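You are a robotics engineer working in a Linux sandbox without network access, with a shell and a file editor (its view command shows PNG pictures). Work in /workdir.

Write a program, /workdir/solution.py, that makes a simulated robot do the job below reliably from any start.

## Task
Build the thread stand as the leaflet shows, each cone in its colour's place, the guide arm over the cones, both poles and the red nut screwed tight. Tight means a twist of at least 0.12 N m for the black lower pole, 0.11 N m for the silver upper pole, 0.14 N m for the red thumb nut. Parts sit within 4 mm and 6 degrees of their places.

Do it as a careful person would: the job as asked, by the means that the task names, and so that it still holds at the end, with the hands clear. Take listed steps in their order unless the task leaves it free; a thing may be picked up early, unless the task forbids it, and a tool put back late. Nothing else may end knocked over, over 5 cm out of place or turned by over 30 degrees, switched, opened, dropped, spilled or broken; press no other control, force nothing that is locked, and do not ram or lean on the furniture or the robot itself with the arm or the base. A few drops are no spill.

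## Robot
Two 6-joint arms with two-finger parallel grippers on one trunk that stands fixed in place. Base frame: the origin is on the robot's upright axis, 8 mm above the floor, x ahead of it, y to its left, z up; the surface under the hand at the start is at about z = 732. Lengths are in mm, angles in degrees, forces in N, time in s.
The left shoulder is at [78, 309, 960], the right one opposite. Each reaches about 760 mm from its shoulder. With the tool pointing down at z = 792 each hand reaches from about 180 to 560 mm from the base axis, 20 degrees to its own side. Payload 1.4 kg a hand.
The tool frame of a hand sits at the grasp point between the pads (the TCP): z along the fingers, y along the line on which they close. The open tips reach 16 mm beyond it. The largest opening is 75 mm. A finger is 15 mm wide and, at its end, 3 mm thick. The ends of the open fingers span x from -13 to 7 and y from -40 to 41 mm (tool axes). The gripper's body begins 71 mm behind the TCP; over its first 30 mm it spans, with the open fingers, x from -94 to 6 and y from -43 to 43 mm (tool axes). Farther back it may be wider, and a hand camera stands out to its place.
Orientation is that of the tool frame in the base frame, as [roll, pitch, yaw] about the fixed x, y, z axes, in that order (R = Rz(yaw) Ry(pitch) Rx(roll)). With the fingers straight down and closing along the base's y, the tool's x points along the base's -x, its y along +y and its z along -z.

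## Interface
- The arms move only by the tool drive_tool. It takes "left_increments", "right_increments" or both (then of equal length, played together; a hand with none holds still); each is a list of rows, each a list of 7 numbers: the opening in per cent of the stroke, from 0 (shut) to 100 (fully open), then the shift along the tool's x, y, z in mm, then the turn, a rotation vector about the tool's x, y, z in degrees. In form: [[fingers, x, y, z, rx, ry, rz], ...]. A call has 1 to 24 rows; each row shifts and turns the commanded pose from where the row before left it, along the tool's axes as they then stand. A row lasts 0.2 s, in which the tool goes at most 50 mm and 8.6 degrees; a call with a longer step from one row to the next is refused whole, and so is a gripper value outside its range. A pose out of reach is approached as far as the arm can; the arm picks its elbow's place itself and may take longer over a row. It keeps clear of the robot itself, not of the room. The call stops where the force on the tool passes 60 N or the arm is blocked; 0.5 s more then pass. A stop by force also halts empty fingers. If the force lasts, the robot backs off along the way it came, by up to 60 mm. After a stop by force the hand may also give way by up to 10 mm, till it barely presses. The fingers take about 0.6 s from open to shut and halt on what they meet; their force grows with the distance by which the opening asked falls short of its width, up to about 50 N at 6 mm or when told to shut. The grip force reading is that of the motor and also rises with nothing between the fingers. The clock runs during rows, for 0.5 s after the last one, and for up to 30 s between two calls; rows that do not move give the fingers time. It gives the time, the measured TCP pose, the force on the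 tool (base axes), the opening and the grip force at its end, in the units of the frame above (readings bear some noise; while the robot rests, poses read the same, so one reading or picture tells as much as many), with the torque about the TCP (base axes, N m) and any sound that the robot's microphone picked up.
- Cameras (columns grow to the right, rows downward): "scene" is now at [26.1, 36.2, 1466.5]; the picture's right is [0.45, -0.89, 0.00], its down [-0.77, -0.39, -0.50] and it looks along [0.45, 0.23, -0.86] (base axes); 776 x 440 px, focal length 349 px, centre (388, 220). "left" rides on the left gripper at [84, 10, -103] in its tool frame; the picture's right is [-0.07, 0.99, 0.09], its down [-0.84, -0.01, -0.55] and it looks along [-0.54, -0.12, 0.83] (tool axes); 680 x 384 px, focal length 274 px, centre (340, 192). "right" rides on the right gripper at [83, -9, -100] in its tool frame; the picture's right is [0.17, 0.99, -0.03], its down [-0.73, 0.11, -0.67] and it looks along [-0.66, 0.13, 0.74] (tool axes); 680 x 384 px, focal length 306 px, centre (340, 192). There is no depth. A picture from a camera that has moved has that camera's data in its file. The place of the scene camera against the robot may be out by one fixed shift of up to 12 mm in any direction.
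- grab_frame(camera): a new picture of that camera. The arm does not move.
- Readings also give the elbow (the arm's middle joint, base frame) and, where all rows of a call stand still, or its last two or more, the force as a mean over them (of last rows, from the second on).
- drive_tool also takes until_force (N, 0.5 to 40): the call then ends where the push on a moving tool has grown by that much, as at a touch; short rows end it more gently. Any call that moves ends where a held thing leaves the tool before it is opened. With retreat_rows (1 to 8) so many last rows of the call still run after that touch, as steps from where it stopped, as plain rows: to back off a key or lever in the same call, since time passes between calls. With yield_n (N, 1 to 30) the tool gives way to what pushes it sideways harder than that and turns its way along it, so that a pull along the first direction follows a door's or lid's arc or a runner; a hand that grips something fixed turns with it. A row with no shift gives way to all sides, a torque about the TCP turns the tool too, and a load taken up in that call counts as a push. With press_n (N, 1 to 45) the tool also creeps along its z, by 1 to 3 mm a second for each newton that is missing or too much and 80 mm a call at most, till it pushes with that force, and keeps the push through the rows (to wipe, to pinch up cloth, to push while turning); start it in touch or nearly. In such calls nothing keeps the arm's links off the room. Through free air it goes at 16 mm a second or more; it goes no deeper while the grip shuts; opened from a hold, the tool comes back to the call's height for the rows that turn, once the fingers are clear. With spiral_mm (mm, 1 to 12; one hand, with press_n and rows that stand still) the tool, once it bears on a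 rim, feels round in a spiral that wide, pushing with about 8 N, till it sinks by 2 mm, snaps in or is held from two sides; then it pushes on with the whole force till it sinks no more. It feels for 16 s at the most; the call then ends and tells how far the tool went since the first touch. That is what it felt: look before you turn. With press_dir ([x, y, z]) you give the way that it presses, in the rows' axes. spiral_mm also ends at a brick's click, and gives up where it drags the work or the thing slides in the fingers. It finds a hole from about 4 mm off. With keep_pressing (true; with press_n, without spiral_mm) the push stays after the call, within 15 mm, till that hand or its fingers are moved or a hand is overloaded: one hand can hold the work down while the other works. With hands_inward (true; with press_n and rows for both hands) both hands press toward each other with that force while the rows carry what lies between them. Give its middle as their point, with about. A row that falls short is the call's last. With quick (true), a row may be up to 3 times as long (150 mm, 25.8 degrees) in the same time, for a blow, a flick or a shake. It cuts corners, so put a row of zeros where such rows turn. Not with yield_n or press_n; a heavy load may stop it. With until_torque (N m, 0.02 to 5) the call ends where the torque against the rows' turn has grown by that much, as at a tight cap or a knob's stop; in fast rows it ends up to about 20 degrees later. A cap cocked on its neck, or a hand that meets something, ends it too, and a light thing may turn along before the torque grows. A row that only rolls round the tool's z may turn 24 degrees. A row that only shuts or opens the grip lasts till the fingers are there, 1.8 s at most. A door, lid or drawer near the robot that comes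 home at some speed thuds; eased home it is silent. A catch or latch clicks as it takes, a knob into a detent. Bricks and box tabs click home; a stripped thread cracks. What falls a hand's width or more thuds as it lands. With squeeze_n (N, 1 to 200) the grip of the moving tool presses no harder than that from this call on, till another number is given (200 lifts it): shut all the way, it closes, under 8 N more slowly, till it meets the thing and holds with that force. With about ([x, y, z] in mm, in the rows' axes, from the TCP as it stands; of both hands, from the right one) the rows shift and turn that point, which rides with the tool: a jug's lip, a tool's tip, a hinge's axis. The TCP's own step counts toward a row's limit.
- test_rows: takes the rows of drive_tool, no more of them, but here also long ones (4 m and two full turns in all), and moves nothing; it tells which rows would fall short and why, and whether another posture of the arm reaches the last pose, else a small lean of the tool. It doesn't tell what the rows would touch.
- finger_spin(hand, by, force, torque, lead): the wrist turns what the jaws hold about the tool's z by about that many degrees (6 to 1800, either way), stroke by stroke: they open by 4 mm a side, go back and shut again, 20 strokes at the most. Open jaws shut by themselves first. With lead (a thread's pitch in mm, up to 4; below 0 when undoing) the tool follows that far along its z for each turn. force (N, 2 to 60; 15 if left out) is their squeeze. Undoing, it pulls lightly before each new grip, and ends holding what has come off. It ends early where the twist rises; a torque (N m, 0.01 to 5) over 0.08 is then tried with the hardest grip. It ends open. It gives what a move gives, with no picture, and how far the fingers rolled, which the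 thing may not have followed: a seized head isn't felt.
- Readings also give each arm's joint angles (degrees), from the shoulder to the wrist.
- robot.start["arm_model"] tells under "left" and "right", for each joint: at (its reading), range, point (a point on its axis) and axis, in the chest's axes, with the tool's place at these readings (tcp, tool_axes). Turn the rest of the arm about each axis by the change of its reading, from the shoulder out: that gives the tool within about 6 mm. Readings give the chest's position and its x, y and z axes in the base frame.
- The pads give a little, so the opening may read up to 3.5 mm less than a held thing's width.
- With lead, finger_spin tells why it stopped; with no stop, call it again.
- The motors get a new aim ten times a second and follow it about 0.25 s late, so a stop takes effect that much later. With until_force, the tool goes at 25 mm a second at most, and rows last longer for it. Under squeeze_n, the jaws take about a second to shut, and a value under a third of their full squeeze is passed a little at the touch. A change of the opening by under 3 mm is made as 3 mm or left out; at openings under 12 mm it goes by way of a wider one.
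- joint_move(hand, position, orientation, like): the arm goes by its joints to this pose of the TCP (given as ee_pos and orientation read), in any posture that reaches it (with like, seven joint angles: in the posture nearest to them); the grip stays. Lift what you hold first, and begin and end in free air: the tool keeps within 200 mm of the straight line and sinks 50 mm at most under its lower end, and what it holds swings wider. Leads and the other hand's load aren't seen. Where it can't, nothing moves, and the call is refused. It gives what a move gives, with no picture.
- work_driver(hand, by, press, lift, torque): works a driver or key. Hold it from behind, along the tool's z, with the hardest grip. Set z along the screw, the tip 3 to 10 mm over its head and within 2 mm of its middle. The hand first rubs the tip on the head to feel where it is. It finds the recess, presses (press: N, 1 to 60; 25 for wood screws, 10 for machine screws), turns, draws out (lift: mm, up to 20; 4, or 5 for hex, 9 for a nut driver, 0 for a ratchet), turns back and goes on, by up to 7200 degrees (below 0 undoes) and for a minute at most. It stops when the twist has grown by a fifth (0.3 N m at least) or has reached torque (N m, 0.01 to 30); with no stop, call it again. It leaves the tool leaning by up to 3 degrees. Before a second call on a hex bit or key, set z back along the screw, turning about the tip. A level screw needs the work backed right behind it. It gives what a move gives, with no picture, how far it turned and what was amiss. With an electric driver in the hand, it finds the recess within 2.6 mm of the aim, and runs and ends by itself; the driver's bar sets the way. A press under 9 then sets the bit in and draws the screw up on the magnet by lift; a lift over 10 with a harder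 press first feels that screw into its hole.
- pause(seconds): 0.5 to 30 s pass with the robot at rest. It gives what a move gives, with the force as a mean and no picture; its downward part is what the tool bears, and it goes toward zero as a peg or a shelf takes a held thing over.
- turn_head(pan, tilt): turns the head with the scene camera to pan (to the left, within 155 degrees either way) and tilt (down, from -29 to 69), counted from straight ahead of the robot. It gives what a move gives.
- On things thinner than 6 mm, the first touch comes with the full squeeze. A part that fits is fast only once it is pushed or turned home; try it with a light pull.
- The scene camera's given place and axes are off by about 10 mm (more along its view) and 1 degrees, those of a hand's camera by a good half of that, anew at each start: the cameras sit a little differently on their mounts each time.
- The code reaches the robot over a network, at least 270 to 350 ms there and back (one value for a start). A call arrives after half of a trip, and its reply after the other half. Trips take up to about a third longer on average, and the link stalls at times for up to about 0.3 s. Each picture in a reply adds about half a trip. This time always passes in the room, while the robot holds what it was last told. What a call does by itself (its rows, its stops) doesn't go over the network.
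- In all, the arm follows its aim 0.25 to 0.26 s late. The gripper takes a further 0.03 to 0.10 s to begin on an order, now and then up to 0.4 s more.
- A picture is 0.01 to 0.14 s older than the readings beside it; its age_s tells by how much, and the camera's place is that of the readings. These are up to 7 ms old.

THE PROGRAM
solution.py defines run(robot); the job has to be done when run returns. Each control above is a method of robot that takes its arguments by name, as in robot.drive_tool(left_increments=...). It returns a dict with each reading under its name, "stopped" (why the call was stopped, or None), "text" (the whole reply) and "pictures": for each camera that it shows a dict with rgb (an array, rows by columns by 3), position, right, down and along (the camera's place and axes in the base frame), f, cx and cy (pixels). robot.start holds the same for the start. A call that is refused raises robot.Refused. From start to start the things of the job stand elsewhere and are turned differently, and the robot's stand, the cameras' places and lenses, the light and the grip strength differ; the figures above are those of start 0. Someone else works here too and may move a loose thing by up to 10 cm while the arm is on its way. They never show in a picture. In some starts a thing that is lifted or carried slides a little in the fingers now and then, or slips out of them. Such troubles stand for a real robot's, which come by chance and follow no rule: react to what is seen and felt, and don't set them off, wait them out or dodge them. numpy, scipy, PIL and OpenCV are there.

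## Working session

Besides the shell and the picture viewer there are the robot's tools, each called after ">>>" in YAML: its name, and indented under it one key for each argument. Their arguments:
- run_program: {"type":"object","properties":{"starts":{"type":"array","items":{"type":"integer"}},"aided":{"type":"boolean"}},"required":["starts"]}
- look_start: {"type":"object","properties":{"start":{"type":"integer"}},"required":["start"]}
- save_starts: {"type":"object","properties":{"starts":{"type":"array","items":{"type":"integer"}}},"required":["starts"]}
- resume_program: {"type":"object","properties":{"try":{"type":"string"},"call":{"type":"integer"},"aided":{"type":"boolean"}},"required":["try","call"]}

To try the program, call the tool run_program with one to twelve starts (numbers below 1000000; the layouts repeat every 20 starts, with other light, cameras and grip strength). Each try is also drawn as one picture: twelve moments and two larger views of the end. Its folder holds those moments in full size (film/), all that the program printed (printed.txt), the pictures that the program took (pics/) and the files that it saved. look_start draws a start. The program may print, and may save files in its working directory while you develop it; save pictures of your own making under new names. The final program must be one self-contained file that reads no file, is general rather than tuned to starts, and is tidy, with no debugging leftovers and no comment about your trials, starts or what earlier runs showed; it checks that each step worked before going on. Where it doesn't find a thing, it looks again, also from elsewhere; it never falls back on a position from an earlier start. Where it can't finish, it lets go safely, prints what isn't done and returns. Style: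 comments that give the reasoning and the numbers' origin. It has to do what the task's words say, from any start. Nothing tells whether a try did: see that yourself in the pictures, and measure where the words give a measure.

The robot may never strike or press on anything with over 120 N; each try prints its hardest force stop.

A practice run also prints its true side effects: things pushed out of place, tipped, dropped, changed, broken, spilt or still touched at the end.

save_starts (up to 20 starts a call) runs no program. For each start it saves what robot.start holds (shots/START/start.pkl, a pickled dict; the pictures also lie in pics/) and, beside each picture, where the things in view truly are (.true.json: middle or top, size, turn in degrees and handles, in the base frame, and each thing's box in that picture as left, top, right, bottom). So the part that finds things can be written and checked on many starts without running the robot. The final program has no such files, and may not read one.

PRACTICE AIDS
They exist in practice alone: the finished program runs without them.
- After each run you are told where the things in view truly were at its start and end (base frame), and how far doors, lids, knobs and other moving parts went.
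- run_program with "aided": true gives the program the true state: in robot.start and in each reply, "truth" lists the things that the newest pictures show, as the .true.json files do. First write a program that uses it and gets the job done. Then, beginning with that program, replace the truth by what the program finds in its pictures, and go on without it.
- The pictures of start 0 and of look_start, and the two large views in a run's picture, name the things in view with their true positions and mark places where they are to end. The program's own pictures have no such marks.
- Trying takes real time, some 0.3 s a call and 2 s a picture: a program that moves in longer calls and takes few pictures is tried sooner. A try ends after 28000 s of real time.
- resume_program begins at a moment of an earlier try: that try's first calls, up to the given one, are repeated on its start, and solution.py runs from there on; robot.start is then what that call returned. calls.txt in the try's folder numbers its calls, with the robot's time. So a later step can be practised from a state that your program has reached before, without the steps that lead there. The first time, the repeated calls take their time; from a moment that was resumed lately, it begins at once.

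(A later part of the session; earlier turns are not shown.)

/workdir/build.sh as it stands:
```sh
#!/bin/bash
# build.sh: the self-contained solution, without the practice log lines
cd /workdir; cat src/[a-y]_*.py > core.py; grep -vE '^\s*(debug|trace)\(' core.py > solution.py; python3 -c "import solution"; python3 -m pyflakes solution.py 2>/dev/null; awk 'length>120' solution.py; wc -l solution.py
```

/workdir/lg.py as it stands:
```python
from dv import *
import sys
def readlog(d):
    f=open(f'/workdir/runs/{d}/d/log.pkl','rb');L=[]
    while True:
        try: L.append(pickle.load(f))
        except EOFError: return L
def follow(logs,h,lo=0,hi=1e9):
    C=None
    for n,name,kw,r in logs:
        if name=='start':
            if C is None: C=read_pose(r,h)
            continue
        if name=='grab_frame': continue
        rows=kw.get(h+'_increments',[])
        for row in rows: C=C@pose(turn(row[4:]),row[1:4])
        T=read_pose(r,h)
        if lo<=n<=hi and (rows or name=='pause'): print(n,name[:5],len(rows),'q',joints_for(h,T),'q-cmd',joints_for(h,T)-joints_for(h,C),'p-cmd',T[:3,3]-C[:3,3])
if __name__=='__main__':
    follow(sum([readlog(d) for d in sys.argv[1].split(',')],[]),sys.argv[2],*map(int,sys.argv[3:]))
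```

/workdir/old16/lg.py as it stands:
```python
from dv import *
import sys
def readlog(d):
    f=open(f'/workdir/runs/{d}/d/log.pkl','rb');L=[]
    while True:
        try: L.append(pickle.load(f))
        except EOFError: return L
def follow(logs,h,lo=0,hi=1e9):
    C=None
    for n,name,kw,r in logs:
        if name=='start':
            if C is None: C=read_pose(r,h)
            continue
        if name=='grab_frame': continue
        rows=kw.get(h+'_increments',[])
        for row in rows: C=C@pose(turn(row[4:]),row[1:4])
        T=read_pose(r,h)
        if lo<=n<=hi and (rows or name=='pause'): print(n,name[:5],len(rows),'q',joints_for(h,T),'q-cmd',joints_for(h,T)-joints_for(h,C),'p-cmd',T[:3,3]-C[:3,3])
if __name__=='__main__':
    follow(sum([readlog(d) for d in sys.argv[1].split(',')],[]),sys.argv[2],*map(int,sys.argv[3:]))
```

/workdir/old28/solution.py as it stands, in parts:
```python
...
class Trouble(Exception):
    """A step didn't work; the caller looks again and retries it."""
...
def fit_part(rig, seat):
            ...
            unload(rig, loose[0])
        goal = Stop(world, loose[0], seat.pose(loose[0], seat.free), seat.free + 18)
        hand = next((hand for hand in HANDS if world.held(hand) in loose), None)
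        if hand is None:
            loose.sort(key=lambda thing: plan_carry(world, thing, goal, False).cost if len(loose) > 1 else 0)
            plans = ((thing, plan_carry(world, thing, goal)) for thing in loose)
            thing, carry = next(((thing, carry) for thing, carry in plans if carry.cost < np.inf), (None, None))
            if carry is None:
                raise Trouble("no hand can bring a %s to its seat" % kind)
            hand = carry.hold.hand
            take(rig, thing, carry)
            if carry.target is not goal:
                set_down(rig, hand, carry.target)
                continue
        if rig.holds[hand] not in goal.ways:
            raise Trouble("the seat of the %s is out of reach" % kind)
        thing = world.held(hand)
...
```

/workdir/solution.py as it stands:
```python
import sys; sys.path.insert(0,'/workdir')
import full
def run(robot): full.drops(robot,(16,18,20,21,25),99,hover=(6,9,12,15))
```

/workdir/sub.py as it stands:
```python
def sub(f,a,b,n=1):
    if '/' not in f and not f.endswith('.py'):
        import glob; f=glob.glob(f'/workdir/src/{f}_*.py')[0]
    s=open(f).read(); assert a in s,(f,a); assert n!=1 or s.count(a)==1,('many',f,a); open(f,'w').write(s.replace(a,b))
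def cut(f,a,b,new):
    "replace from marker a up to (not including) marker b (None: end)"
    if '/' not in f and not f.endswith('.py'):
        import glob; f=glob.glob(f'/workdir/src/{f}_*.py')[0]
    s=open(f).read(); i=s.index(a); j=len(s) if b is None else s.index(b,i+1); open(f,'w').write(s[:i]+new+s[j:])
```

>>> run_program:
  starts: [481,482,483,485,486,490]
  aided: true

```text
start 481: the program ran to its end; ended at 1797 s after 984 calls; force stops 0; side effects: none; picture: runs/034_start481/film.png
truly, at the start (base frame, mm): steel spindle middle [485.0, -87.0, 792.0], turned -9.0 degrees; black cone dish middle [287.0, 704.0, 741.0], turned -115.0 degrees; white cone centre middle [353.0, 371.0, 747.0], turned 149.0 degrees; teal thread cone middle [276.0, 382.0, 784.0], turned -53.0 degrees; steel spindle middle [505.0, -130.0, 792.0], turned 1.0 degrees; black cone dish middle [494.0, 706.0, 741.0], turned 12.0 degrees; white cone centre middle [666.0, 202.0, 747.0], turned -164.0 degrees; cream thread cone middle [464.0, 428.0, 784.0], turned 108.0 degrees; steel spindle middle [524.0, -173.0, 792.0], turned 74.0 degrees; black cone dish middle [469.0, 583.0, 741.0], turned -77.0 degrees; white cone centre middle [268.0, 522.0, 747.0], turned 1.0 degrees; orange thread cone middle [324.0, 460.0, 784.0], turned 92.0 degrees; green guide arm middle [329.0, 194.0, 742.0], turned 90.0 degrees; pink thread eyelet middle [591.0, 38.0, 739.0], turned -14.0 degrees; pink thread eyelet middle [369.0, 13.0, 739.0], turned -57.0 degrees; black lower pole middle [586.0, -178.0, 818.0], turned 58.0 degrees
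truly, at the end (base frame, mm): steel spindle middle [648.0, 318.0, 736.0], turned -119.0 degrees; black cone dish middle [526.0, 195.0, 760.0], turned 169.0 degrees; white cone centre middle [353.0, 371.0, 747.0], turned 149.0 degrees; teal thread cone middle [276.0, 382.0, 784.0], turned -53.0 degrees; steel spindle middle [526.0, 195.0, 788.0], turned 40.0 degrees; black cone dish middle [566.0, 272.0, 760.0], turned -10.0 degrees; white cone centre middle [705.0, 191.0, 747.0], turned -172.0 degrees; cream thread cone middle [464.0, 428.0, 784.0], turned 108.0 degrees; steel spindle middle [488.0, 121.0, 788.0], turned 103.0 degrees; black cone dish middle [647.0, 193.0, 752.0], turned -162.0 degrees; white cone centre middle [268.0, 522.0, 747.0], turned 1.0 degrees; orange thread cone middle [324.0, 460.0, 784.0], turned 92.0 degrees; green guide arm middle [329.0, 194.0, 742.0], turned 90.0 degrees; pink thread eyelet middle [591.0, 38.0, 739.0], turned -14.0 degrees; black lower pole middle [590.0, 162.0, 825.0], turned 10.0 degrees; silver upper pole middle [575.0, -97.0, 817.0], turned 67.0 degrees
failed 12 Trouble('no hand can bring a dish to its seat')

start 482: the program ran to its end; ended at 2585 s after 1283 calls; force stops 0; side effects: none; picture: runs/034_start482/film.png
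truly, at the start (base frame, mm): steel spindle middle [458.0, -99.0, 795.0], turned 79.0 degrees; black cone dish middle [296.0, 652.0, 744.0], turned -101.0 degrees; white cone centre middle [328.0, 338.0, 750.0], turned 179.0 degrees; teal thread cone middle [536.0, 478.0, 788.0], turned -7.0 degrees; steel spindle middle [487.0, -137.0, 795.0], turned -138.0 degrees; black cone dish middle [372.0, 577.0, 744.0], turned -140.0 degrees; white cone centre middle [287.0, 458.0, 750.0], turned -166.0 degrees; cream thread cone middle [445.0, 474.0, 788.0], turned -55.0 degrees; steel spindle middle [515.0, -175.0, 795.0], turned 152.0 degrees; black cone dish middle [570.0, 625.0, 744.0], turned -147.0 degrees; white cone centre middle [437.0, 362.0, 750.0], turned 143.0 degrees; orange thread cone middle [358.0, 433.0, 788.0], turned 54.0 degrees; green guide arm middle [330.0, 166.0, 745.0], turned 66.0 degrees; pink thread eyelet middle [483.0, 9.0, 743.0], turned 62.0 degrees; pink thread eyelet middle [297.0, -67.0, 743.0], turned -42.0 degrees; pink thread eyelet middle [321.0, 245.0, 743.0], turned -85.0 degrees
truly, at the end (base frame, mm): black cone dish middle [465.0, 98.0, 763.0], turned -174.0 degrees; teal thread cone middle [468.0, 265.0, 811.0], turned -26.0 degrees; black cone dish middle [467.0, 183.0, 763.0], turned -173.0 degrees; cream thread cone middle [467.0, 184.0, 811.0], turned -6.0 degrees; black cone dish middle [469.0, 265.0, 763.0], turned -170.0 degrees; orange thread cone middle [466.0, 97.0, 811.0], turned 6.0 degrees; green guide arm middle [503.0, 181.0, 990.0], turned -91.0 degrees; pink thread eyelet middle [483.0, 9.0, 743.0], turned 62.0 degrees; black lower pole middle [539.0, 180.0, 829.0], turned -167.0 degrees; silver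 upper pole middle [539.0, 180.0, 947.0], turned -88.0 degrees; red thumb nut middle [728.0, 187.0, 744.0], turned -14.0 degrees
failed 22 Trouble('no hand can bring a nut to its seat')

start 483: the program ran to its end; ended at 1847 s after 966 calls; force stops 0; side effects: none; picture: runs/034_start483/film.png
truly, at the start (base frame, mm): steel spindle middle [514.0, -127.0, 807.0], turned -1.0 degrees; black cone dish middle [262.0, 609.0, 756.0], turned 55.0 degrees; white cone centre middle [393.0, 525.0, 762.0], turned -81.0 degrees; teal thread cone middle [321.0, 345.0, 799.0], turned 104.0 degrees; steel spindle middle [493.0, -170.0, 807.0], turned 146.0 degrees; black cone dish middle [377.0, 673.0, 756.0], turned -75.0 degrees; white cone centre middle [457.0, 595.0, 762.0], turned -127.0 degrees; cream thread cone middle [317.0, 442.0, 799.0], turned -126.0 degrees; steel spindle middle [471.0, -212.0, 807.0], turned -95.0 degrees; black cone dish middle [547.0, 384.0, 756.0], turned -16.0 degrees; white cone centre middle [428.0, 411.0, 762.0], turned 104.0 degrees; orange thread cone middle [595.0, 536.0, 799.0], turned 153.0 degrees; green guide arm middle [338.0, 164.0, 757.0], turned 99.0 degrees; pink thread eyelet middle [451.0, 40.0, 754.0], turned 27.0 degrees; pink thread eyelet middle [488.0, -14.0, 754.0], turned -170.0 degrees; pink thread eyelet middle [396.0, 7.0, 754.0], turned 136.0 degrees
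truly, at the end (base frame, mm): black cone dish middle [496.0, 214.0, 775.0], turned -34.0 degrees; teal thread cone middle [494.0, 216.0, 822.0], turned 85.0 degrees; black cone dish middle [561.0, 161.0, 775.0], turned -114.0 degrees; cream thread cone middle [563.0, 162.0, 822.0], turned -114.0 degrees; black cone dish middle [626.0, 109.0, 775.0], turned -21.0 degrees; orange thread cone middle [626.0, 107.0, 822.0], turned 115.0 degrees; green guide arm middle [338.0, 164.0, 757.0], turned 99.0 degrees; pink thread eyelet middle [451.0, 40.0, 754.0], turned 27.0 degrees; pink thread eyelet middle [488.0, -14.0, 754.0], turned -170.0 degrees; pink thread eyelet middle [396.0, 7.0, 754.0], turned 136.0 degrees; black lower pole middle [607.0, 218.0, 841.0], turned -77.0 degrees; silver upper pole middle [616.0, 129.0, 916.0], turned -12.0 degrees; red thumb nut middle [405.0, -230.0, 776.0], turned 8.0 degrees; brass rivet cap middle [296.0, 793.0, 756.0], turned -77.0 degrees; brass rivet cap middle [340.0, 803.0, 756.0], turned -77.0 degrees; brass rivet cap middle [287.0, 832.0, 756.0], turned -77.0 degrees
failed 19 Trouble('no hand can bring a upper pole to its seat')

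start 485: the program ran to its end; ended at 1561 s after 850 calls; force stops 0; side effects: none; picture: runs/034_start485/film.png
truly, at the start (base frame, mm): steel spindle middle [416.0, -225.0, 792.0], turned 64.0 degrees; black cone dish middle [374.0, 553.0, 740.0], turned 104.0 degrees; white cone centre middle [356.0, 151.0, 746.0], turned 78.0 degrees; cream thread cone middle [323.0, 381.0, 785.0], turned -160.0 degrees; steel spindle middle [411.0, -273.0, 792.0], turned 61.0 degrees; black cone dish middle [488.0, 509.0, 740.0], turned 167.0 degrees; white cone centre middle [635.0, 126.0, 746.0], turned -72.0 degrees; orange thread cone middle [527.0, 282.0, 785.0], turned 123.0 degrees; steel spindle middle [405.0, -320.0, 792.0], turned 51.0 degrees; black cone dish middle [641.0, 478.0, 740.0], turned -98.0 degrees; white cone centre middle [556.0, 348.0, 746.0], turned -150.0 degrees; teal thread cone middle [464.0, 348.0, 785.0], turned 148.0 degrees; green guide arm middle [357.0, -47.0, 741.0], turned -94.0 degrees; pink thread eyelet middle [264.0, -130.0, 739.0], turned 150.0 degrees; pink thread eyelet middle [620.0, -199.0, 739.0], turned -26.0 degrees; pink thread eyelet middle [569.0, -232.0, 739.0], turned -65.0 degrees
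truly, at the end (base frame, mm): black cone dish middle [505.0, 4.0, 760.0], turned 28.0 degrees; white cone centre middle [485.0, -78.0, 783.0], turned 53.0 degrees; cream thread cone middle [692.0, 248.0, 757.0], turned -3.0 degrees; steel spindle middle [525.0, 85.0, 789.0], turned 117.0 degrees; black cone dish middle [525.0, 85.0, 760.0], turned 133.0 degrees; orange thread cone middle [503.0, 5.0, 808.0], turned 99.0 degrees; steel spindle middle [485.0, -78.0, 789.0], turned 84.0 degrees; black cone dish middle [485.0, -78.0, 760.0], turned -151.0 degrees; white cone centre middle [525.0, 85.0, 783.0], turned -107.0 degrees; teal thread cone middle [464.0, 348.0, 785.0], turned 148.0 degrees; green guide arm middle [357.0, -47.0, 741.0], turned -94.0 degrees; pink thread eyelet middle [264.0, -130.0, 739.0], turned 150.0 degrees; pink thread eyelet middle [620.0, -199.0, 739.0], turned -26.0 degrees; pink thread eyelet middle [569.0, -232.0, 739.0], turned -65.0 degrees; black lower pole middle [576.0, -14.0, 827.0], turned 111.0 degrees; silver upper pole middle [479.0, -325.0, 818.0], turned 54.0 degrees
failed 17 Trouble('no hand can bring a cream cone to its seat')

start 486: the program ran to its end; ended at 2914 s after 1475 calls; force stops 3, the hardest at 73 N; side effects: none; picture: runs/034_start486/film.png
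truly, at the start (base frame, mm): steel spindle middle [502.0, -99.0, 794.0], turned 23.0 degrees; black cone dish middle [323.0, 625.0, 744.0], turned -96.0 degrees; white cone centre middle [396.0, 362.0, 749.0], turned 21.0 degrees; teal thread cone middle [612.0, 385.0, 786.0], turned 166.0 degrees; steel spindle middle [486.0, -142.0, 794.0], turned -95.0 degrees; black cone dish middle [467.0, 543.0, 744.0], turned 95.0 degrees; white cone centre middle [634.0, 583.0, 749.0], turned 148.0 degrees; orange thread cone middle [509.0, 392.0, 786.0], turned -104.0 degrees; steel spindle middle [469.0, -186.0, 794.0], turned 145.0 degrees; black cone dish middle [608.0, 516.0, 744.0], turned 97.0 degrees; white cone centre middle [365.0, 458.0, 749.0], turned -10.0 degrees; cream thread cone middle [283.0, 494.0, 786.0], turned -163.0 degrees; green guide arm middle [309.0, 184.0, 745.0], turned -92.0 degrees; pink thread eyelet middle [316.0, -287.0, 742.0], turned 20.0 degrees; pink thread eyelet middle [344.0, -11.0, 742.0], turned -86.0 degrees; pink thread eyelet middle [391.0, -296.0, 742.0], turned 28.0 degrees
truly, at the end (base frame, mm): steel spindle middle [490.0, 35.0, 790.0], turned 20.0 degrees; black cone dish middle [489.0, 34.0, 762.0], turned -140.0 degrees; white cone centre middle [364.0, 83.0, 749.0], turned -24.0 degrees; teal thread cone middle [612.0, 385.0, 786.0], turned 166.0 degrees; steel spindle middle [476.0, 113.0, 790.0], turned -57.0 degrees; black cone dish middle [476.0, 113.0, 762.0], turned 93.0 degrees; white cone centre middle [490.0, 35.0, 784.0], turned 59.0 degrees; orange thread cone middle [509.0, 392.0, 786.0], turned -104.0 degrees; steel spindle middle [463.0, 194.0, 790.0], turned -162.0 degrees; black cone dish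 middle [463.0, 193.0, 762.0], turned 85.0 degrees; white cone centre middle [490.0, 36.0, 812.0], turned -121.0 degrees; cream thread cone middle [283.0, 494.0, 786.0], turned -163.0 degrees; green guide arm middle [309.0, 184.0, 745.0], turned -92.0 degrees; pink thread eyelet middle [316.0, -287.0, 742.0], turned 20.0 degrees; pink thread eyelet middle [344.0, -11.0, 742.0], turned -86.0 degrees; pink thread eyelet middle [391.0, -296.0, 742.0], turned 28.0 degrees
failed 13 Trouble("the centre doesn't find its seat")

start 490: the program ran to its end; ended at 2500 s after 1288 calls; force stops 0; side effects: stand knob on the floor; picture: runs/034_start490/film.png
truly, at the start (base frame, mm): steel spindle middle [488.0, -85.0, 805.0], turned -149.0 degrees; black cone dish middle [327.0, 501.0, 755.0], turned 88.0 degrees; white cone centre middle [264.0, 381.0, 760.0], turned 169.0 degrees; orange thread cone middle [412.0, 523.0, 798.0], turned 138.0 degrees; steel spindle middle [482.0, -131.0, 805.0], turned 153.0 degrees; black cone dish middle [415.0, 605.0, 755.0], turned 108.0 degrees; white cone centre middle [284.0, 305.0, 760.0], turned -62.0 degrees; teal thread cone middle [518.0, 484.0, 798.0], turned -149.0 degrees; steel spindle middle [475.0, -177.0, 805.0], turned -20.0 degrees; black cone dish middle [512.0, 407.0, 755.0], turned -68.0 degrees; white cone centre middle [374.0, 313.0, 760.0], turned 74.0 degrees; cream thread cone middle [341.0, 375.0, 798.0], turned -52.0 degrees; green guide arm middle [337.0, 121.0, 756.0], turned 89.0 degrees; pink thread eyelet middle [527.0, -17.0, 753.0], turned -84.0 degrees; pink thread eyelet middle [360.0, -140.0, 753.0], turned 2.0 degrees; pink thread eyelet middle [618.0, -217.0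, 753.0], turned -119.0 degrees
truly, at the end (base frame, mm): black cone dish middle [500.0, 178.0, 773.0], turned 81.0 degrees; orange thread cone middle [467.0, 252.0, 820.0], turned 93.0 degrees; black cone dish middle [535.0, 103.0, 773.0], turned 121.0 degrees; teal thread cone middle [499.0, 179.0, 820.0], turned 81.0 degrees; black cone dish middle [465.0, 251.0, 773.0], turned -114.0 degrees; cream thread cone middle [536.0, 104.0, 820.0], turned -89.0 degrees; green guide arm middle [532.0, 193.0, 997.0], turned -65.0 degrees; pink thread eyelet middle [527.0, -17.0, 753.0], turned -84.0 degrees; pink thread eyelet middle [360.0, -140.0, 753.0], turned 2.0 degrees; pink thread eyelet middle [618.0, -217.0, 753.0], turned -119.0 degrees; black lower pole middle [565.0, 208.0, 838.0], turned -4.0 degrees; silver upper pole middle [565.0, 208.0, 954.0], turned -31.0 degrees
failed 22 Trouble('no loose nut can be found')
```

```bash
cd /workdir && python3 dl.py 034_start 9 | cut -c1-400; cat runs/034*/d/out.txt | grep approach | awk '{print $NF}' | sort -n | tail -8 | xargs
```

```text
481 6 fit_part spindle t : 221 spindle [496 -73 743] 2 l h60 p36 True ; 253 !! DROP at hover spindle 0.0
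481 9 fit_part dish t=15 : 351 dish [476 596 735] 30 l h9 p51 True ; 380 !! DROP at hover dish 0.0 ; 389 !! dish slipped out of the fingers ; 398 examined dish 0.95 [500 719 743] (([500, 719, 743]), 0) False ; 404 examined dish 0.95 [294 716 743] (([294, 716, 743]), 0) False ; 410 examined dish 0.93 [562 295 762] (([568, 283, 769]), 11) True ; 410 !! no hand can bring a dish to its seat ; 427 forg
481 end t=1796 real 1887 : 887 !! no hand can bring a dish to its seat ; 897 examined dish 0.64 [655 221 743] (([646, 221, 757]), 12) True ; 897 dish [644 221 749] 64 l h9 p54 True ; 918 !! dish slipped out of the fingers ; 929 examined dish 0.94 [666 210 743] (([657, 207, 754]), 18) True ; 929 !! no hand can bring a dish to its seat ; 938 examined dish 0.85 [668 211 743] (([657, 207, 754 ]), 18) 
482 6 fit_part spindle t : 233 spindle [473 -95 743] 1 l h60 p36 True ; 263 !! DROP at hover spindle 0.0 ; 274 !! spindle slipped out of the fingers ; 284 examined spindle 0.78 [531 90 758] (([531, 89, 758 ]), 90) False ; 284 spindle [479 92 758 ] 168 l h85 p114 [[1. 0. 0. ] [318 300 740]] ; 315 examined spindle 0.58 [368 305 740] (([371, 302, 740]), 90) False ; 315 spindle [501 -133 744] 2 r h60 
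482 9 fit_part dish t=87 : 424 dish [317 659 737] 22 l h9 p51 True ; 445 !! DROP at hover dish 0.0
482 12 fit_part centre t : 537 centre [346 344 737] 12 l h12 p36 True ; 564 !! DROP at hover centre 0.0
482 14 fit_part centre t : 623 centre [306 465 737 ] 14 l h12 p36 True ; 633 !! centre slipped out of the fingers ; 644 examined centre 0.89 [373 506 751] (([373, 506, 751 ]), 0) False ; 644 centre [373 506 737 ] 21 l h12 p45 True ; 674 rest [1 0 -71 ] m 0 F [-4.7, 0.3, 4.8] 35 ; 677 left [-0 0 -71] m 0 F [4.2, 0.8, -1.5] 52
482 15 fit_part orange c : 681 orange cone [376 439 737] 2 l h76 p36 True ; 707 !! DROP at hover orange cone 0.0
482 16 fit_part cream co : 714 cream cone [464 479 737] 2 l h76 p36 True ; 727 DROP cream cone [508 386 82] ; 727 !! left None ; 738 examined cream cone 0.88 [554 358 761] (([565, 365, 761]), 94) False ; 738 cream cone [522 395 764] 67 l h76 p114 [[0 0 -0.07] [279 348 764]] ; 772 examined cream cone 0.92 [328 360 761] (([329, 360, 760 ]), 96) True ; 772 cream cone [278 349 765] 20 l h76 p72 True ;
482 18 fit_part upper po : 833 upper pole [582 -130 757] 11 l h70 p56 True ; 846 DROP upper pole [617 25 149] ; 846 !! left None ; 859 examined upper pole 0.94 [618 2.29 800] (([618, 2.53, 801]), 0) False ; 859 upper pole [618 2 737] 9 l h70 p45 True ; 890 rest [0 0 -6.15] m 0 F [-5.7, 2.5, -2.7] 14 ; 894 left [0 0 -6.11] m 0 F [3.7, 0.1, -1.6] 33
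482 20 fit_part guide ar : 1005 guide arm [347 172 737] 82 r h9.5 p36 [[0. 0. 1. ] [370 40 737 ]] ; 1020 DROP guide arm [396 132 197] ; 1020 !! right None ; 1031 examined guide arm 0.90 [424 153 746] (([420, 153, 757]), 17) True ; 1031 guide arm [423 152 748] 74 l h9.5 p36 [[0. 0. 1. ] [389 420 736]] ; 1044 > stopped in row 5 (left hand): the held thing left the tool ; 1044 !! guide arm slipped ou
482 end t=2584 real 3166 : 1121 nut [529 -251 758] 48 r h8 p42 [[0. 0. 1. ] [390 -20 736]] ; 1135 DROP nut [582 -109 186] ; 1135 !! right None ; 1146 examined nut 0.68 [745 189 744] (([744, 189 , 744]), 0) False ; 1146 !! no hand can bring a nut to its seat ; 1164 forgot [] found 0 ; 1181 !! no loose nut can be found ; 1191 examined nut 0.65 [745 189 744] (([744, 189, 744]), 0) False ; 1191 !! no 
483 6 fit_part spindle t : 254 spindle [508 -123 752] 6 l h60 p45 True ; 290 !! DROP at hover spindle 6.5 ; 295 rest [1 -0 0.09] m 1 F [4.2, -1.9, 3.4] 6.5 ; 308 rest [-4 1 -0.62] m 0 F [4.3, -2.6, 3.8] 6.5 ; 324 rest [-0 0 -14] m 1 F [-4.3, 1.6, 1.2] 6.5 ; 327 left [-0 0 -15] m 1 F [6.5, -2.6, -0.5] 25
483 9 fit_part dish t=80 : 404 dish [545 386 745] 36 l h9 p51 True ; 429 !! DROP at hover dish 0.0
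483 12 fit_part centre t : 507 centre [426 415 745] 24 l h12 p36 True ; 532 !! DROP at hover centre 0.0
483 15 fit_part orange c : 624 orange cone [595 539 745] 4 l h76 p42 True ; 652 !! DROP at hover orange cone 0.0
483 16 fit_part cream co : 659 cream cone [316 447 745] 6 l h76 p36 True ; 672 DROP cream cone [378 428 60] ; 672 !! left None ; 682 examined cream cone 0.75 [411 425 796] (([419, 456, 769]), 94) False ; 682 cream cone [367 445 772] 128 l h76 p108 [[0 0 -0.07] [329 -91 772]] ; 712 examined cream cone 0.79 [373 -59 769] (([373, -59, 769]), 94) False ; 712 cream cone [332 -91 772] 83 l h76 p78 True 
483 end t=1847 real 1765 : 782 upper pole [511 -260 766 ] 37 l h70 p66 True ; 798 DROP upper pole [629 128 163] ; 798 !! left None ; 802 forgot [('eyelet', [391, 13])] found 13 ; 809 examined upper pole 0.00 [780 202 752] 0 False ; 817 examined upper pole 0.00 [794 173 752] 0 False ; 820 forgot [('eyelet', [391, 13])] found 13 ; 826 examined upper pole 0.00 [567 89 752] 0 False ; 835 examined uppe
485 6 fit_part spindle t : 216 spindle [411 -235 740] 5 l h60 p45 True ; 239 !! DROP at hover spindle 6.7 ; 244 rest [0 -0 3 ] m 0 F [4.1, -2.3, 0.5] 6.7 ; 263 rest [0 -0 -0.63] m 0 F [1.9, -1.3, 1.2] 6.7 ; 280 rest [0 -0 -1.95] m 0 F [-7.1, 3.6, 7.2] 6.7 ; 296 rest [0 0 -4.22] m 0 F [4.5, -2.8, -2.0] 6.7 ; 305 rest [0 0 -2.86] m 1 F [-2.9, 1.7, 2.2] 6.7 ; 312 rest [0 0 -2.73] m 0 F [-1.6, 2.2, 2.
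485 9 fit_part dish t=84 : 452 dish [370 541 732] 23 l h9 p51 True ; 477 !! DROP at hover dish 0.0
485 12 fit_part centre t : 592 examined centre 0.83 [629 114 747 ] (([629 , 114, 747]), 0) False ; 598 examined centre 0.84 [551 336 747] (([551, 336, 747]), 0) False ; 604 examined centre 0.86 [351 140 747] (([351, 140 , 747]), 0) False ; 604 centre [629 114 732] 4 l h12 p42 True ; 631 !! DROP at hover centre 0.0
485 14 fit_part centre t : 683 centre [351 139 732 ] 3 r h12 p36 True ; 689 forgot [('centre', [351, 140])] found 8 ; 689 !! centre is no longer where it was ; 699 examined centre 0.75 [439 111 747] (([439, 110, 747]), 0) False ; 699 centre [439 110 732] 3 r h12 p36 True ; 732 rest [-0 1 -72] m 0 F [0.9, -0.3, 3.8] 37 ; 735 left [-0 -1 -72] m 0 F [2.7, 1.1, -1.4] 53
485 15 fit_part orange c : 738 orange cone [523 270 733] 2 l h76 p36 True ; 763 !! DROP at hover orange cone 0.0
485 end t=1561 real 1632 : 770 cream cone [318 369 733] 9 l h76 p36 True ; 783 DROP cream cone [507 148 136] ; 783 !! left None ; 793 examined cream cone 0.83 [685 265 785] (([687, 236, 757]), 94) False ; 793 !! no hand can bring a cream cone to its seat ; 802 examined cream cone 0.83 [685 265 785 ] (([687, 236, 757]), 94) False ; 802 !! no hand can bring a cream cone to its seat ; 811 examined cr
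486 6 fit_part spindle t : 216 spindle [488 -120 744] 2 l h60 p36 True ; 249 !! DROP at hover spindle 5.9 ; 254 rest [0 -0 -1 ] m 1 F [-4.0, 2.5, -0.3] 5.9 ; 272 rest [0 0 -1.29] m 0 F [2.9, -1.3, 2.3] 5.9 ; 291 rest [-0 0 -0 ] m 0 F [2.8, -2.0, -2.3] 5.9 ; 306 rest [0 0 -0.89] m 0 F [-0.1, 0.3, 1.1] 5.9 ; 322 rest [0 0 -0.14] m 0 F [1.1, -2.2, 3.8] 5.9 ; 336 rest [1 0 -0.24] m 0 F [0.8, -1.3, 5.2
486 9 fit_part dish t=82 : 431 dish [316 606 737] 24 l h9 p51 True ; 453 !! DROP at hover dish 0.0
486 end t=2914 real 5053 : 548 centre [386 342 737] 4 l h12 p36 True ; 553 forgot [('centre', [387, 342])] found 11 ; 553 !! centre is no longer where it was ; 562 examined centre 0.82 [626 560 751] (([626, 561, 752]), 0) False ; 568 examined centre 0.81 [356 438 751 ] (([356, 438, 752]), 0) False ; 574 examined centre 0.78 [448 404 751] (([448 , 404, 752]), 0) False ; 574 centre [626 560 738 ] 10
490 6 fit_part spindle t : 199 spindle [501 -90 752 ] 1 l h60 p36 True ; 224 !! DROP at hover spindle 5.9 ; 229 rest [0 -0 -0.82] m 0 F [-2.8, 1.5, 6.1] 5.9 ; 242 rest [-0 -0 -0 ] m 0 F [-5.8, 2.2, 0.8] 5.9 ; 258 rest [4 0 1.62] m 0 F [-3.9, 1.1, 0.3] 5.9 ; 277 rest [1 1 1.23] m 0 F [-2.1, 0.6, 1.4] 5.9 ; 292 rest [-0 -0 -15] m 0 F [0.2, -0.3, 3.6] 5.9 ; 295 left [0. 0 -14] m 0 F [5.8, -2.9, -1.6]
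490 9 fit_part dish t=76 : 383 dish [448 602 744] 38 l h9 p51 True ; 408 !! DROP at hover dish 0.0
490 12 fit_part centre t : 499 centre [308 305 744 ] 9 r h12 p48 True ; 521 !! DROP at hover centre 0.0
490 15 fit_part cream co : 618 cream cone [367 374 744] 4 l h76 p36 True ; 645 !! DROP at hover cream cone 0.0
490 16 fit_part teal con : 652 teal cone [548 479 744] 0 l h76 p36 True ; 668 DROP teal cone [565 423 57] ; 668 !! left None ; 679 examined teal cone 0.88 [494 463 768] (([493, 463, 768]), 94) False ; 679 teal cone [539 440 772] 94 l h76 p-96 [[-0 0 -0.07] [512 -8 772]] ; 684 forgot [('orange cone', [443, 521])] found 13 ; 707 examined teal cone 0.81 [473 24 768] (([472 , 25, 768]), 94) False ; 70
490 18 fit_part upper po : 777 upper pole [576 -111 765] 7 l h70 p48 True ; 791 DROP upper pole [617 10 120] ; 791 !! left None ; 803 examined upper pole 0.96 [609 -11 806] (([609, -11, 808]), 0) False ; 803 upper pole [609 -11 744] 3 l h70 p36 True ; 836 rest [0 0 -6.01] m 0 F [-0.4, -1.1, -2.3] 13 ; 840 left [-0 0 -6.78] m 0 F [1.0, 0.0, -1.4] 32
490 20 fit_part guide ar : 940 guide arm [356 119 744] 81 r h9.5 p36 [[0. 0. 1. ] [390 100 744]] ; 953 DROP guide arm [374 100 42] ; 953 !! right None ; 964 examined guide arm 0.98 [367 102 753] (([367, 102, 753]), 0) False ; 964 guide arm [367 102 744] 21 l h9.5 p36 True ; 992 rest [0 -0 -27] m 0 F [3.9, -0.6, 5.8] 19 ; 995 left [0 -0 -27] m 0 F [0.2, -0.1, -1.7] 38
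490 end t=2499 real 2815 : 999 nut [435 -205 765] 8 l h8 p42 True ; 1012 DROP nut [596 128 313] ; 1012 !! left None ; 1030 forgot [] found 0 ; 1047 !! no loose nut can be found ; 1064 examined nut 0.45 [448 858 758] (([445, 847, 758]), 90) False ; 1071 forgot [] found 0 ; 1088 !! no loose nut can be found ; 1099 examined nut 0.42 [445 853 758] (([444, 849, 752]), 0) False
3.1 3.2 3.2 3.2 3.5 3.5 3.7 5.0
```

```bash
cd /workdir && cp -r src src_bak9 && ./build.sh; wc -l solution.py; grep -n "debug\|trace(" solution.py | head; head -40 solution.py; python3 - <<'E'
import ast,re
s=open('solution.py').read();t=ast.parse(s)
names=[n.name for n in ast.walk(t) if isinstance(n,(ast.FunctionDef,ast.ClassDef))]+[x.id for n in t.body if isinstance(n,ast.Assign) for tg in n.targets for x in ast.walk(tg) if isinstance(x,ast.Name)]
print([n for n in set(names) if len(re.findall(r'\b'+n+r'\b',s))<2])
E
rm -rf runs/033*; df -h . | tail -1
```

```text
2863 solution.py
2863 solution.py
"""Builds the three-cone thread stand as its leaflet shows.

The arms' readings are some millimetres and degrees off, and the parts fit with less play than that.
So one estimate holds the errors of both arms and all cameras together with the poses of the parts,
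and every picture improves it by fitting the parts' outlines to the edges that it shows. Each part is
carried by a free way, lined up under two cameras, felt into its seat and looked at there. A step that
fails is repeated after a new look around.
"""
import itertools
from contextlib import suppress
from typing import NamedTuple

import cv2
import numpy as np
from scipy.spatial import ConvexHull, KDTree
from scipy.spatial.transform import Rotation

# ----------------------------------------------------------------------------
# Frames. A pose is a 4 x 4 matrix; lengths are in mm and angles in degrees.
# ----------------------------------------------------------------------------
X, Y, Z = np.eye(3)
RAD = np.pi / 180
norm = np.linalg.norm


def unit(v):
    return np.asarray(v, float) / np.maximum(norm(v, axis=-1, keepdims=True), 1e-9)


def turn(vector):
    """The rotation matrix of a rotation vector."""
    return cv2.Rodrigues(np.asarray(vector, float) * RAD)[0]


def turn_of(R):
    """The rotation vector of a rotation matrix."""
    return Rotation.from_matrix(R).as_rotvec() / RAD


def swing(a, b):
[]
/dev/vda        252G   21G   61G  26% /
```

```bash
cd /workdir && grep -n -i -E "trial|\bstarts?\b|\bruns?\b|tested|practice|earlier|observed" solution.py | cut -c1-150 | head -40; awk 'length>120' solution.py | wc -l; grep -n "support < (0.38" -B3 -A2 solution.py
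```

```text
146:        start = P @ self.planes[:, :3].T + self.planes[:, 3] - grow
149:        t = -start / rate
342:# The arms. Link lengths and joint ranges are those of robot.start["arm_model"];
772:    def __init__(self, start):
777:        self.arms = {hand: Arm(belief, hand, start) for hand in HANDS}
781:            mount = inv(read_pose(start, hand)) @ camera_pose(start["pictures"][hand])
788:        self.backdrop = None        # an earlier picture from the head
1079:    """Note the largest patch of the table's grey in this picture. Behind, it may run on into the wall."""
1272:def trial(world, view, kind, T, spread, ignore=None):
1297:    as stripes, so it is full of edges that run its way, whereas the rim of a board has only one."""
1484:    trials = [trial(world, view, kind, pose(p=rack.point([x, 63, RACK_TOP])), lying(11), others) for x in (-43, 43)]
1485:    support, T = max(trials, key=lambda result: result[0])
1664:    def route(self, start, goal, margin):
1667:        ends = [(self.arm.pose(q)[:3, 3], min(0.7 * c, c - 1.5)) for q in (start, goal) for c in [self.around(q)]]
1668:        random, trees = np.random.default_rng(0), [[[start]], [[goal]]]
1685:            via = start + (goal - start) * np.clip(random.uniform(-0.3, 1.3), 0, 1)
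1693:        path = [start, goal] if passable(start, goal) else None
1724:        self.robot, self.reply, self.world = robot, robot.start, World(robot.start)
1982:        view = world.view("scene", rig.robot.start["pictures"]["scene"])
2215:            hold, run = Hold(hand, *place, pitch), []
2221:                run = run + [(yaw, q[2])] if free else []
2222:                merit = len(run) - abs(pitch - BEST_PITCH) / 20 - max(0, 60 - min([60] + [e for _, e in run])) / 7
2223:                if len(run) > 2 and merit > best[0]:
2224:                    best = merit, (hold, run[-1][0], run[0][0])
2853:def run(robot):
0
1904-            view.camera = Still(view.camera)
1905-            shots.append((view, [blocker for blocker in world.blockers() if blocker[3] is not thing]))
1906-    support, T, leaning = likeliest_pose(world, shots, thing.kind, shots and possible_poses(world, shots, thing))
1907:    if not support or support < (0.38 if is_fallen_rod(thing.kind, T) else 0.48 if thing.kind in STEEL else 0.6):
1908-        world.dismiss(thing)
1909-    else:
```

```bash
cd /workdir && python3 - <<'E'
from sub import *
sub('g','''    if not support or support < (0.38''','''    # Steel mirrors the table, which dims its edges, and most where it lies flat.
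    if not support or support < (0.38''')
sub('j','''raise Trouble("no hand can bring a %s to its seat" % kind)''','''raise Trouble("no hand can bring the %s to its seat" % kind)''')
E
./build.sh; mkdir -p old35; cp solution.py old35/; python3 -c "import solution"
```

```text
2864 solution.py
```

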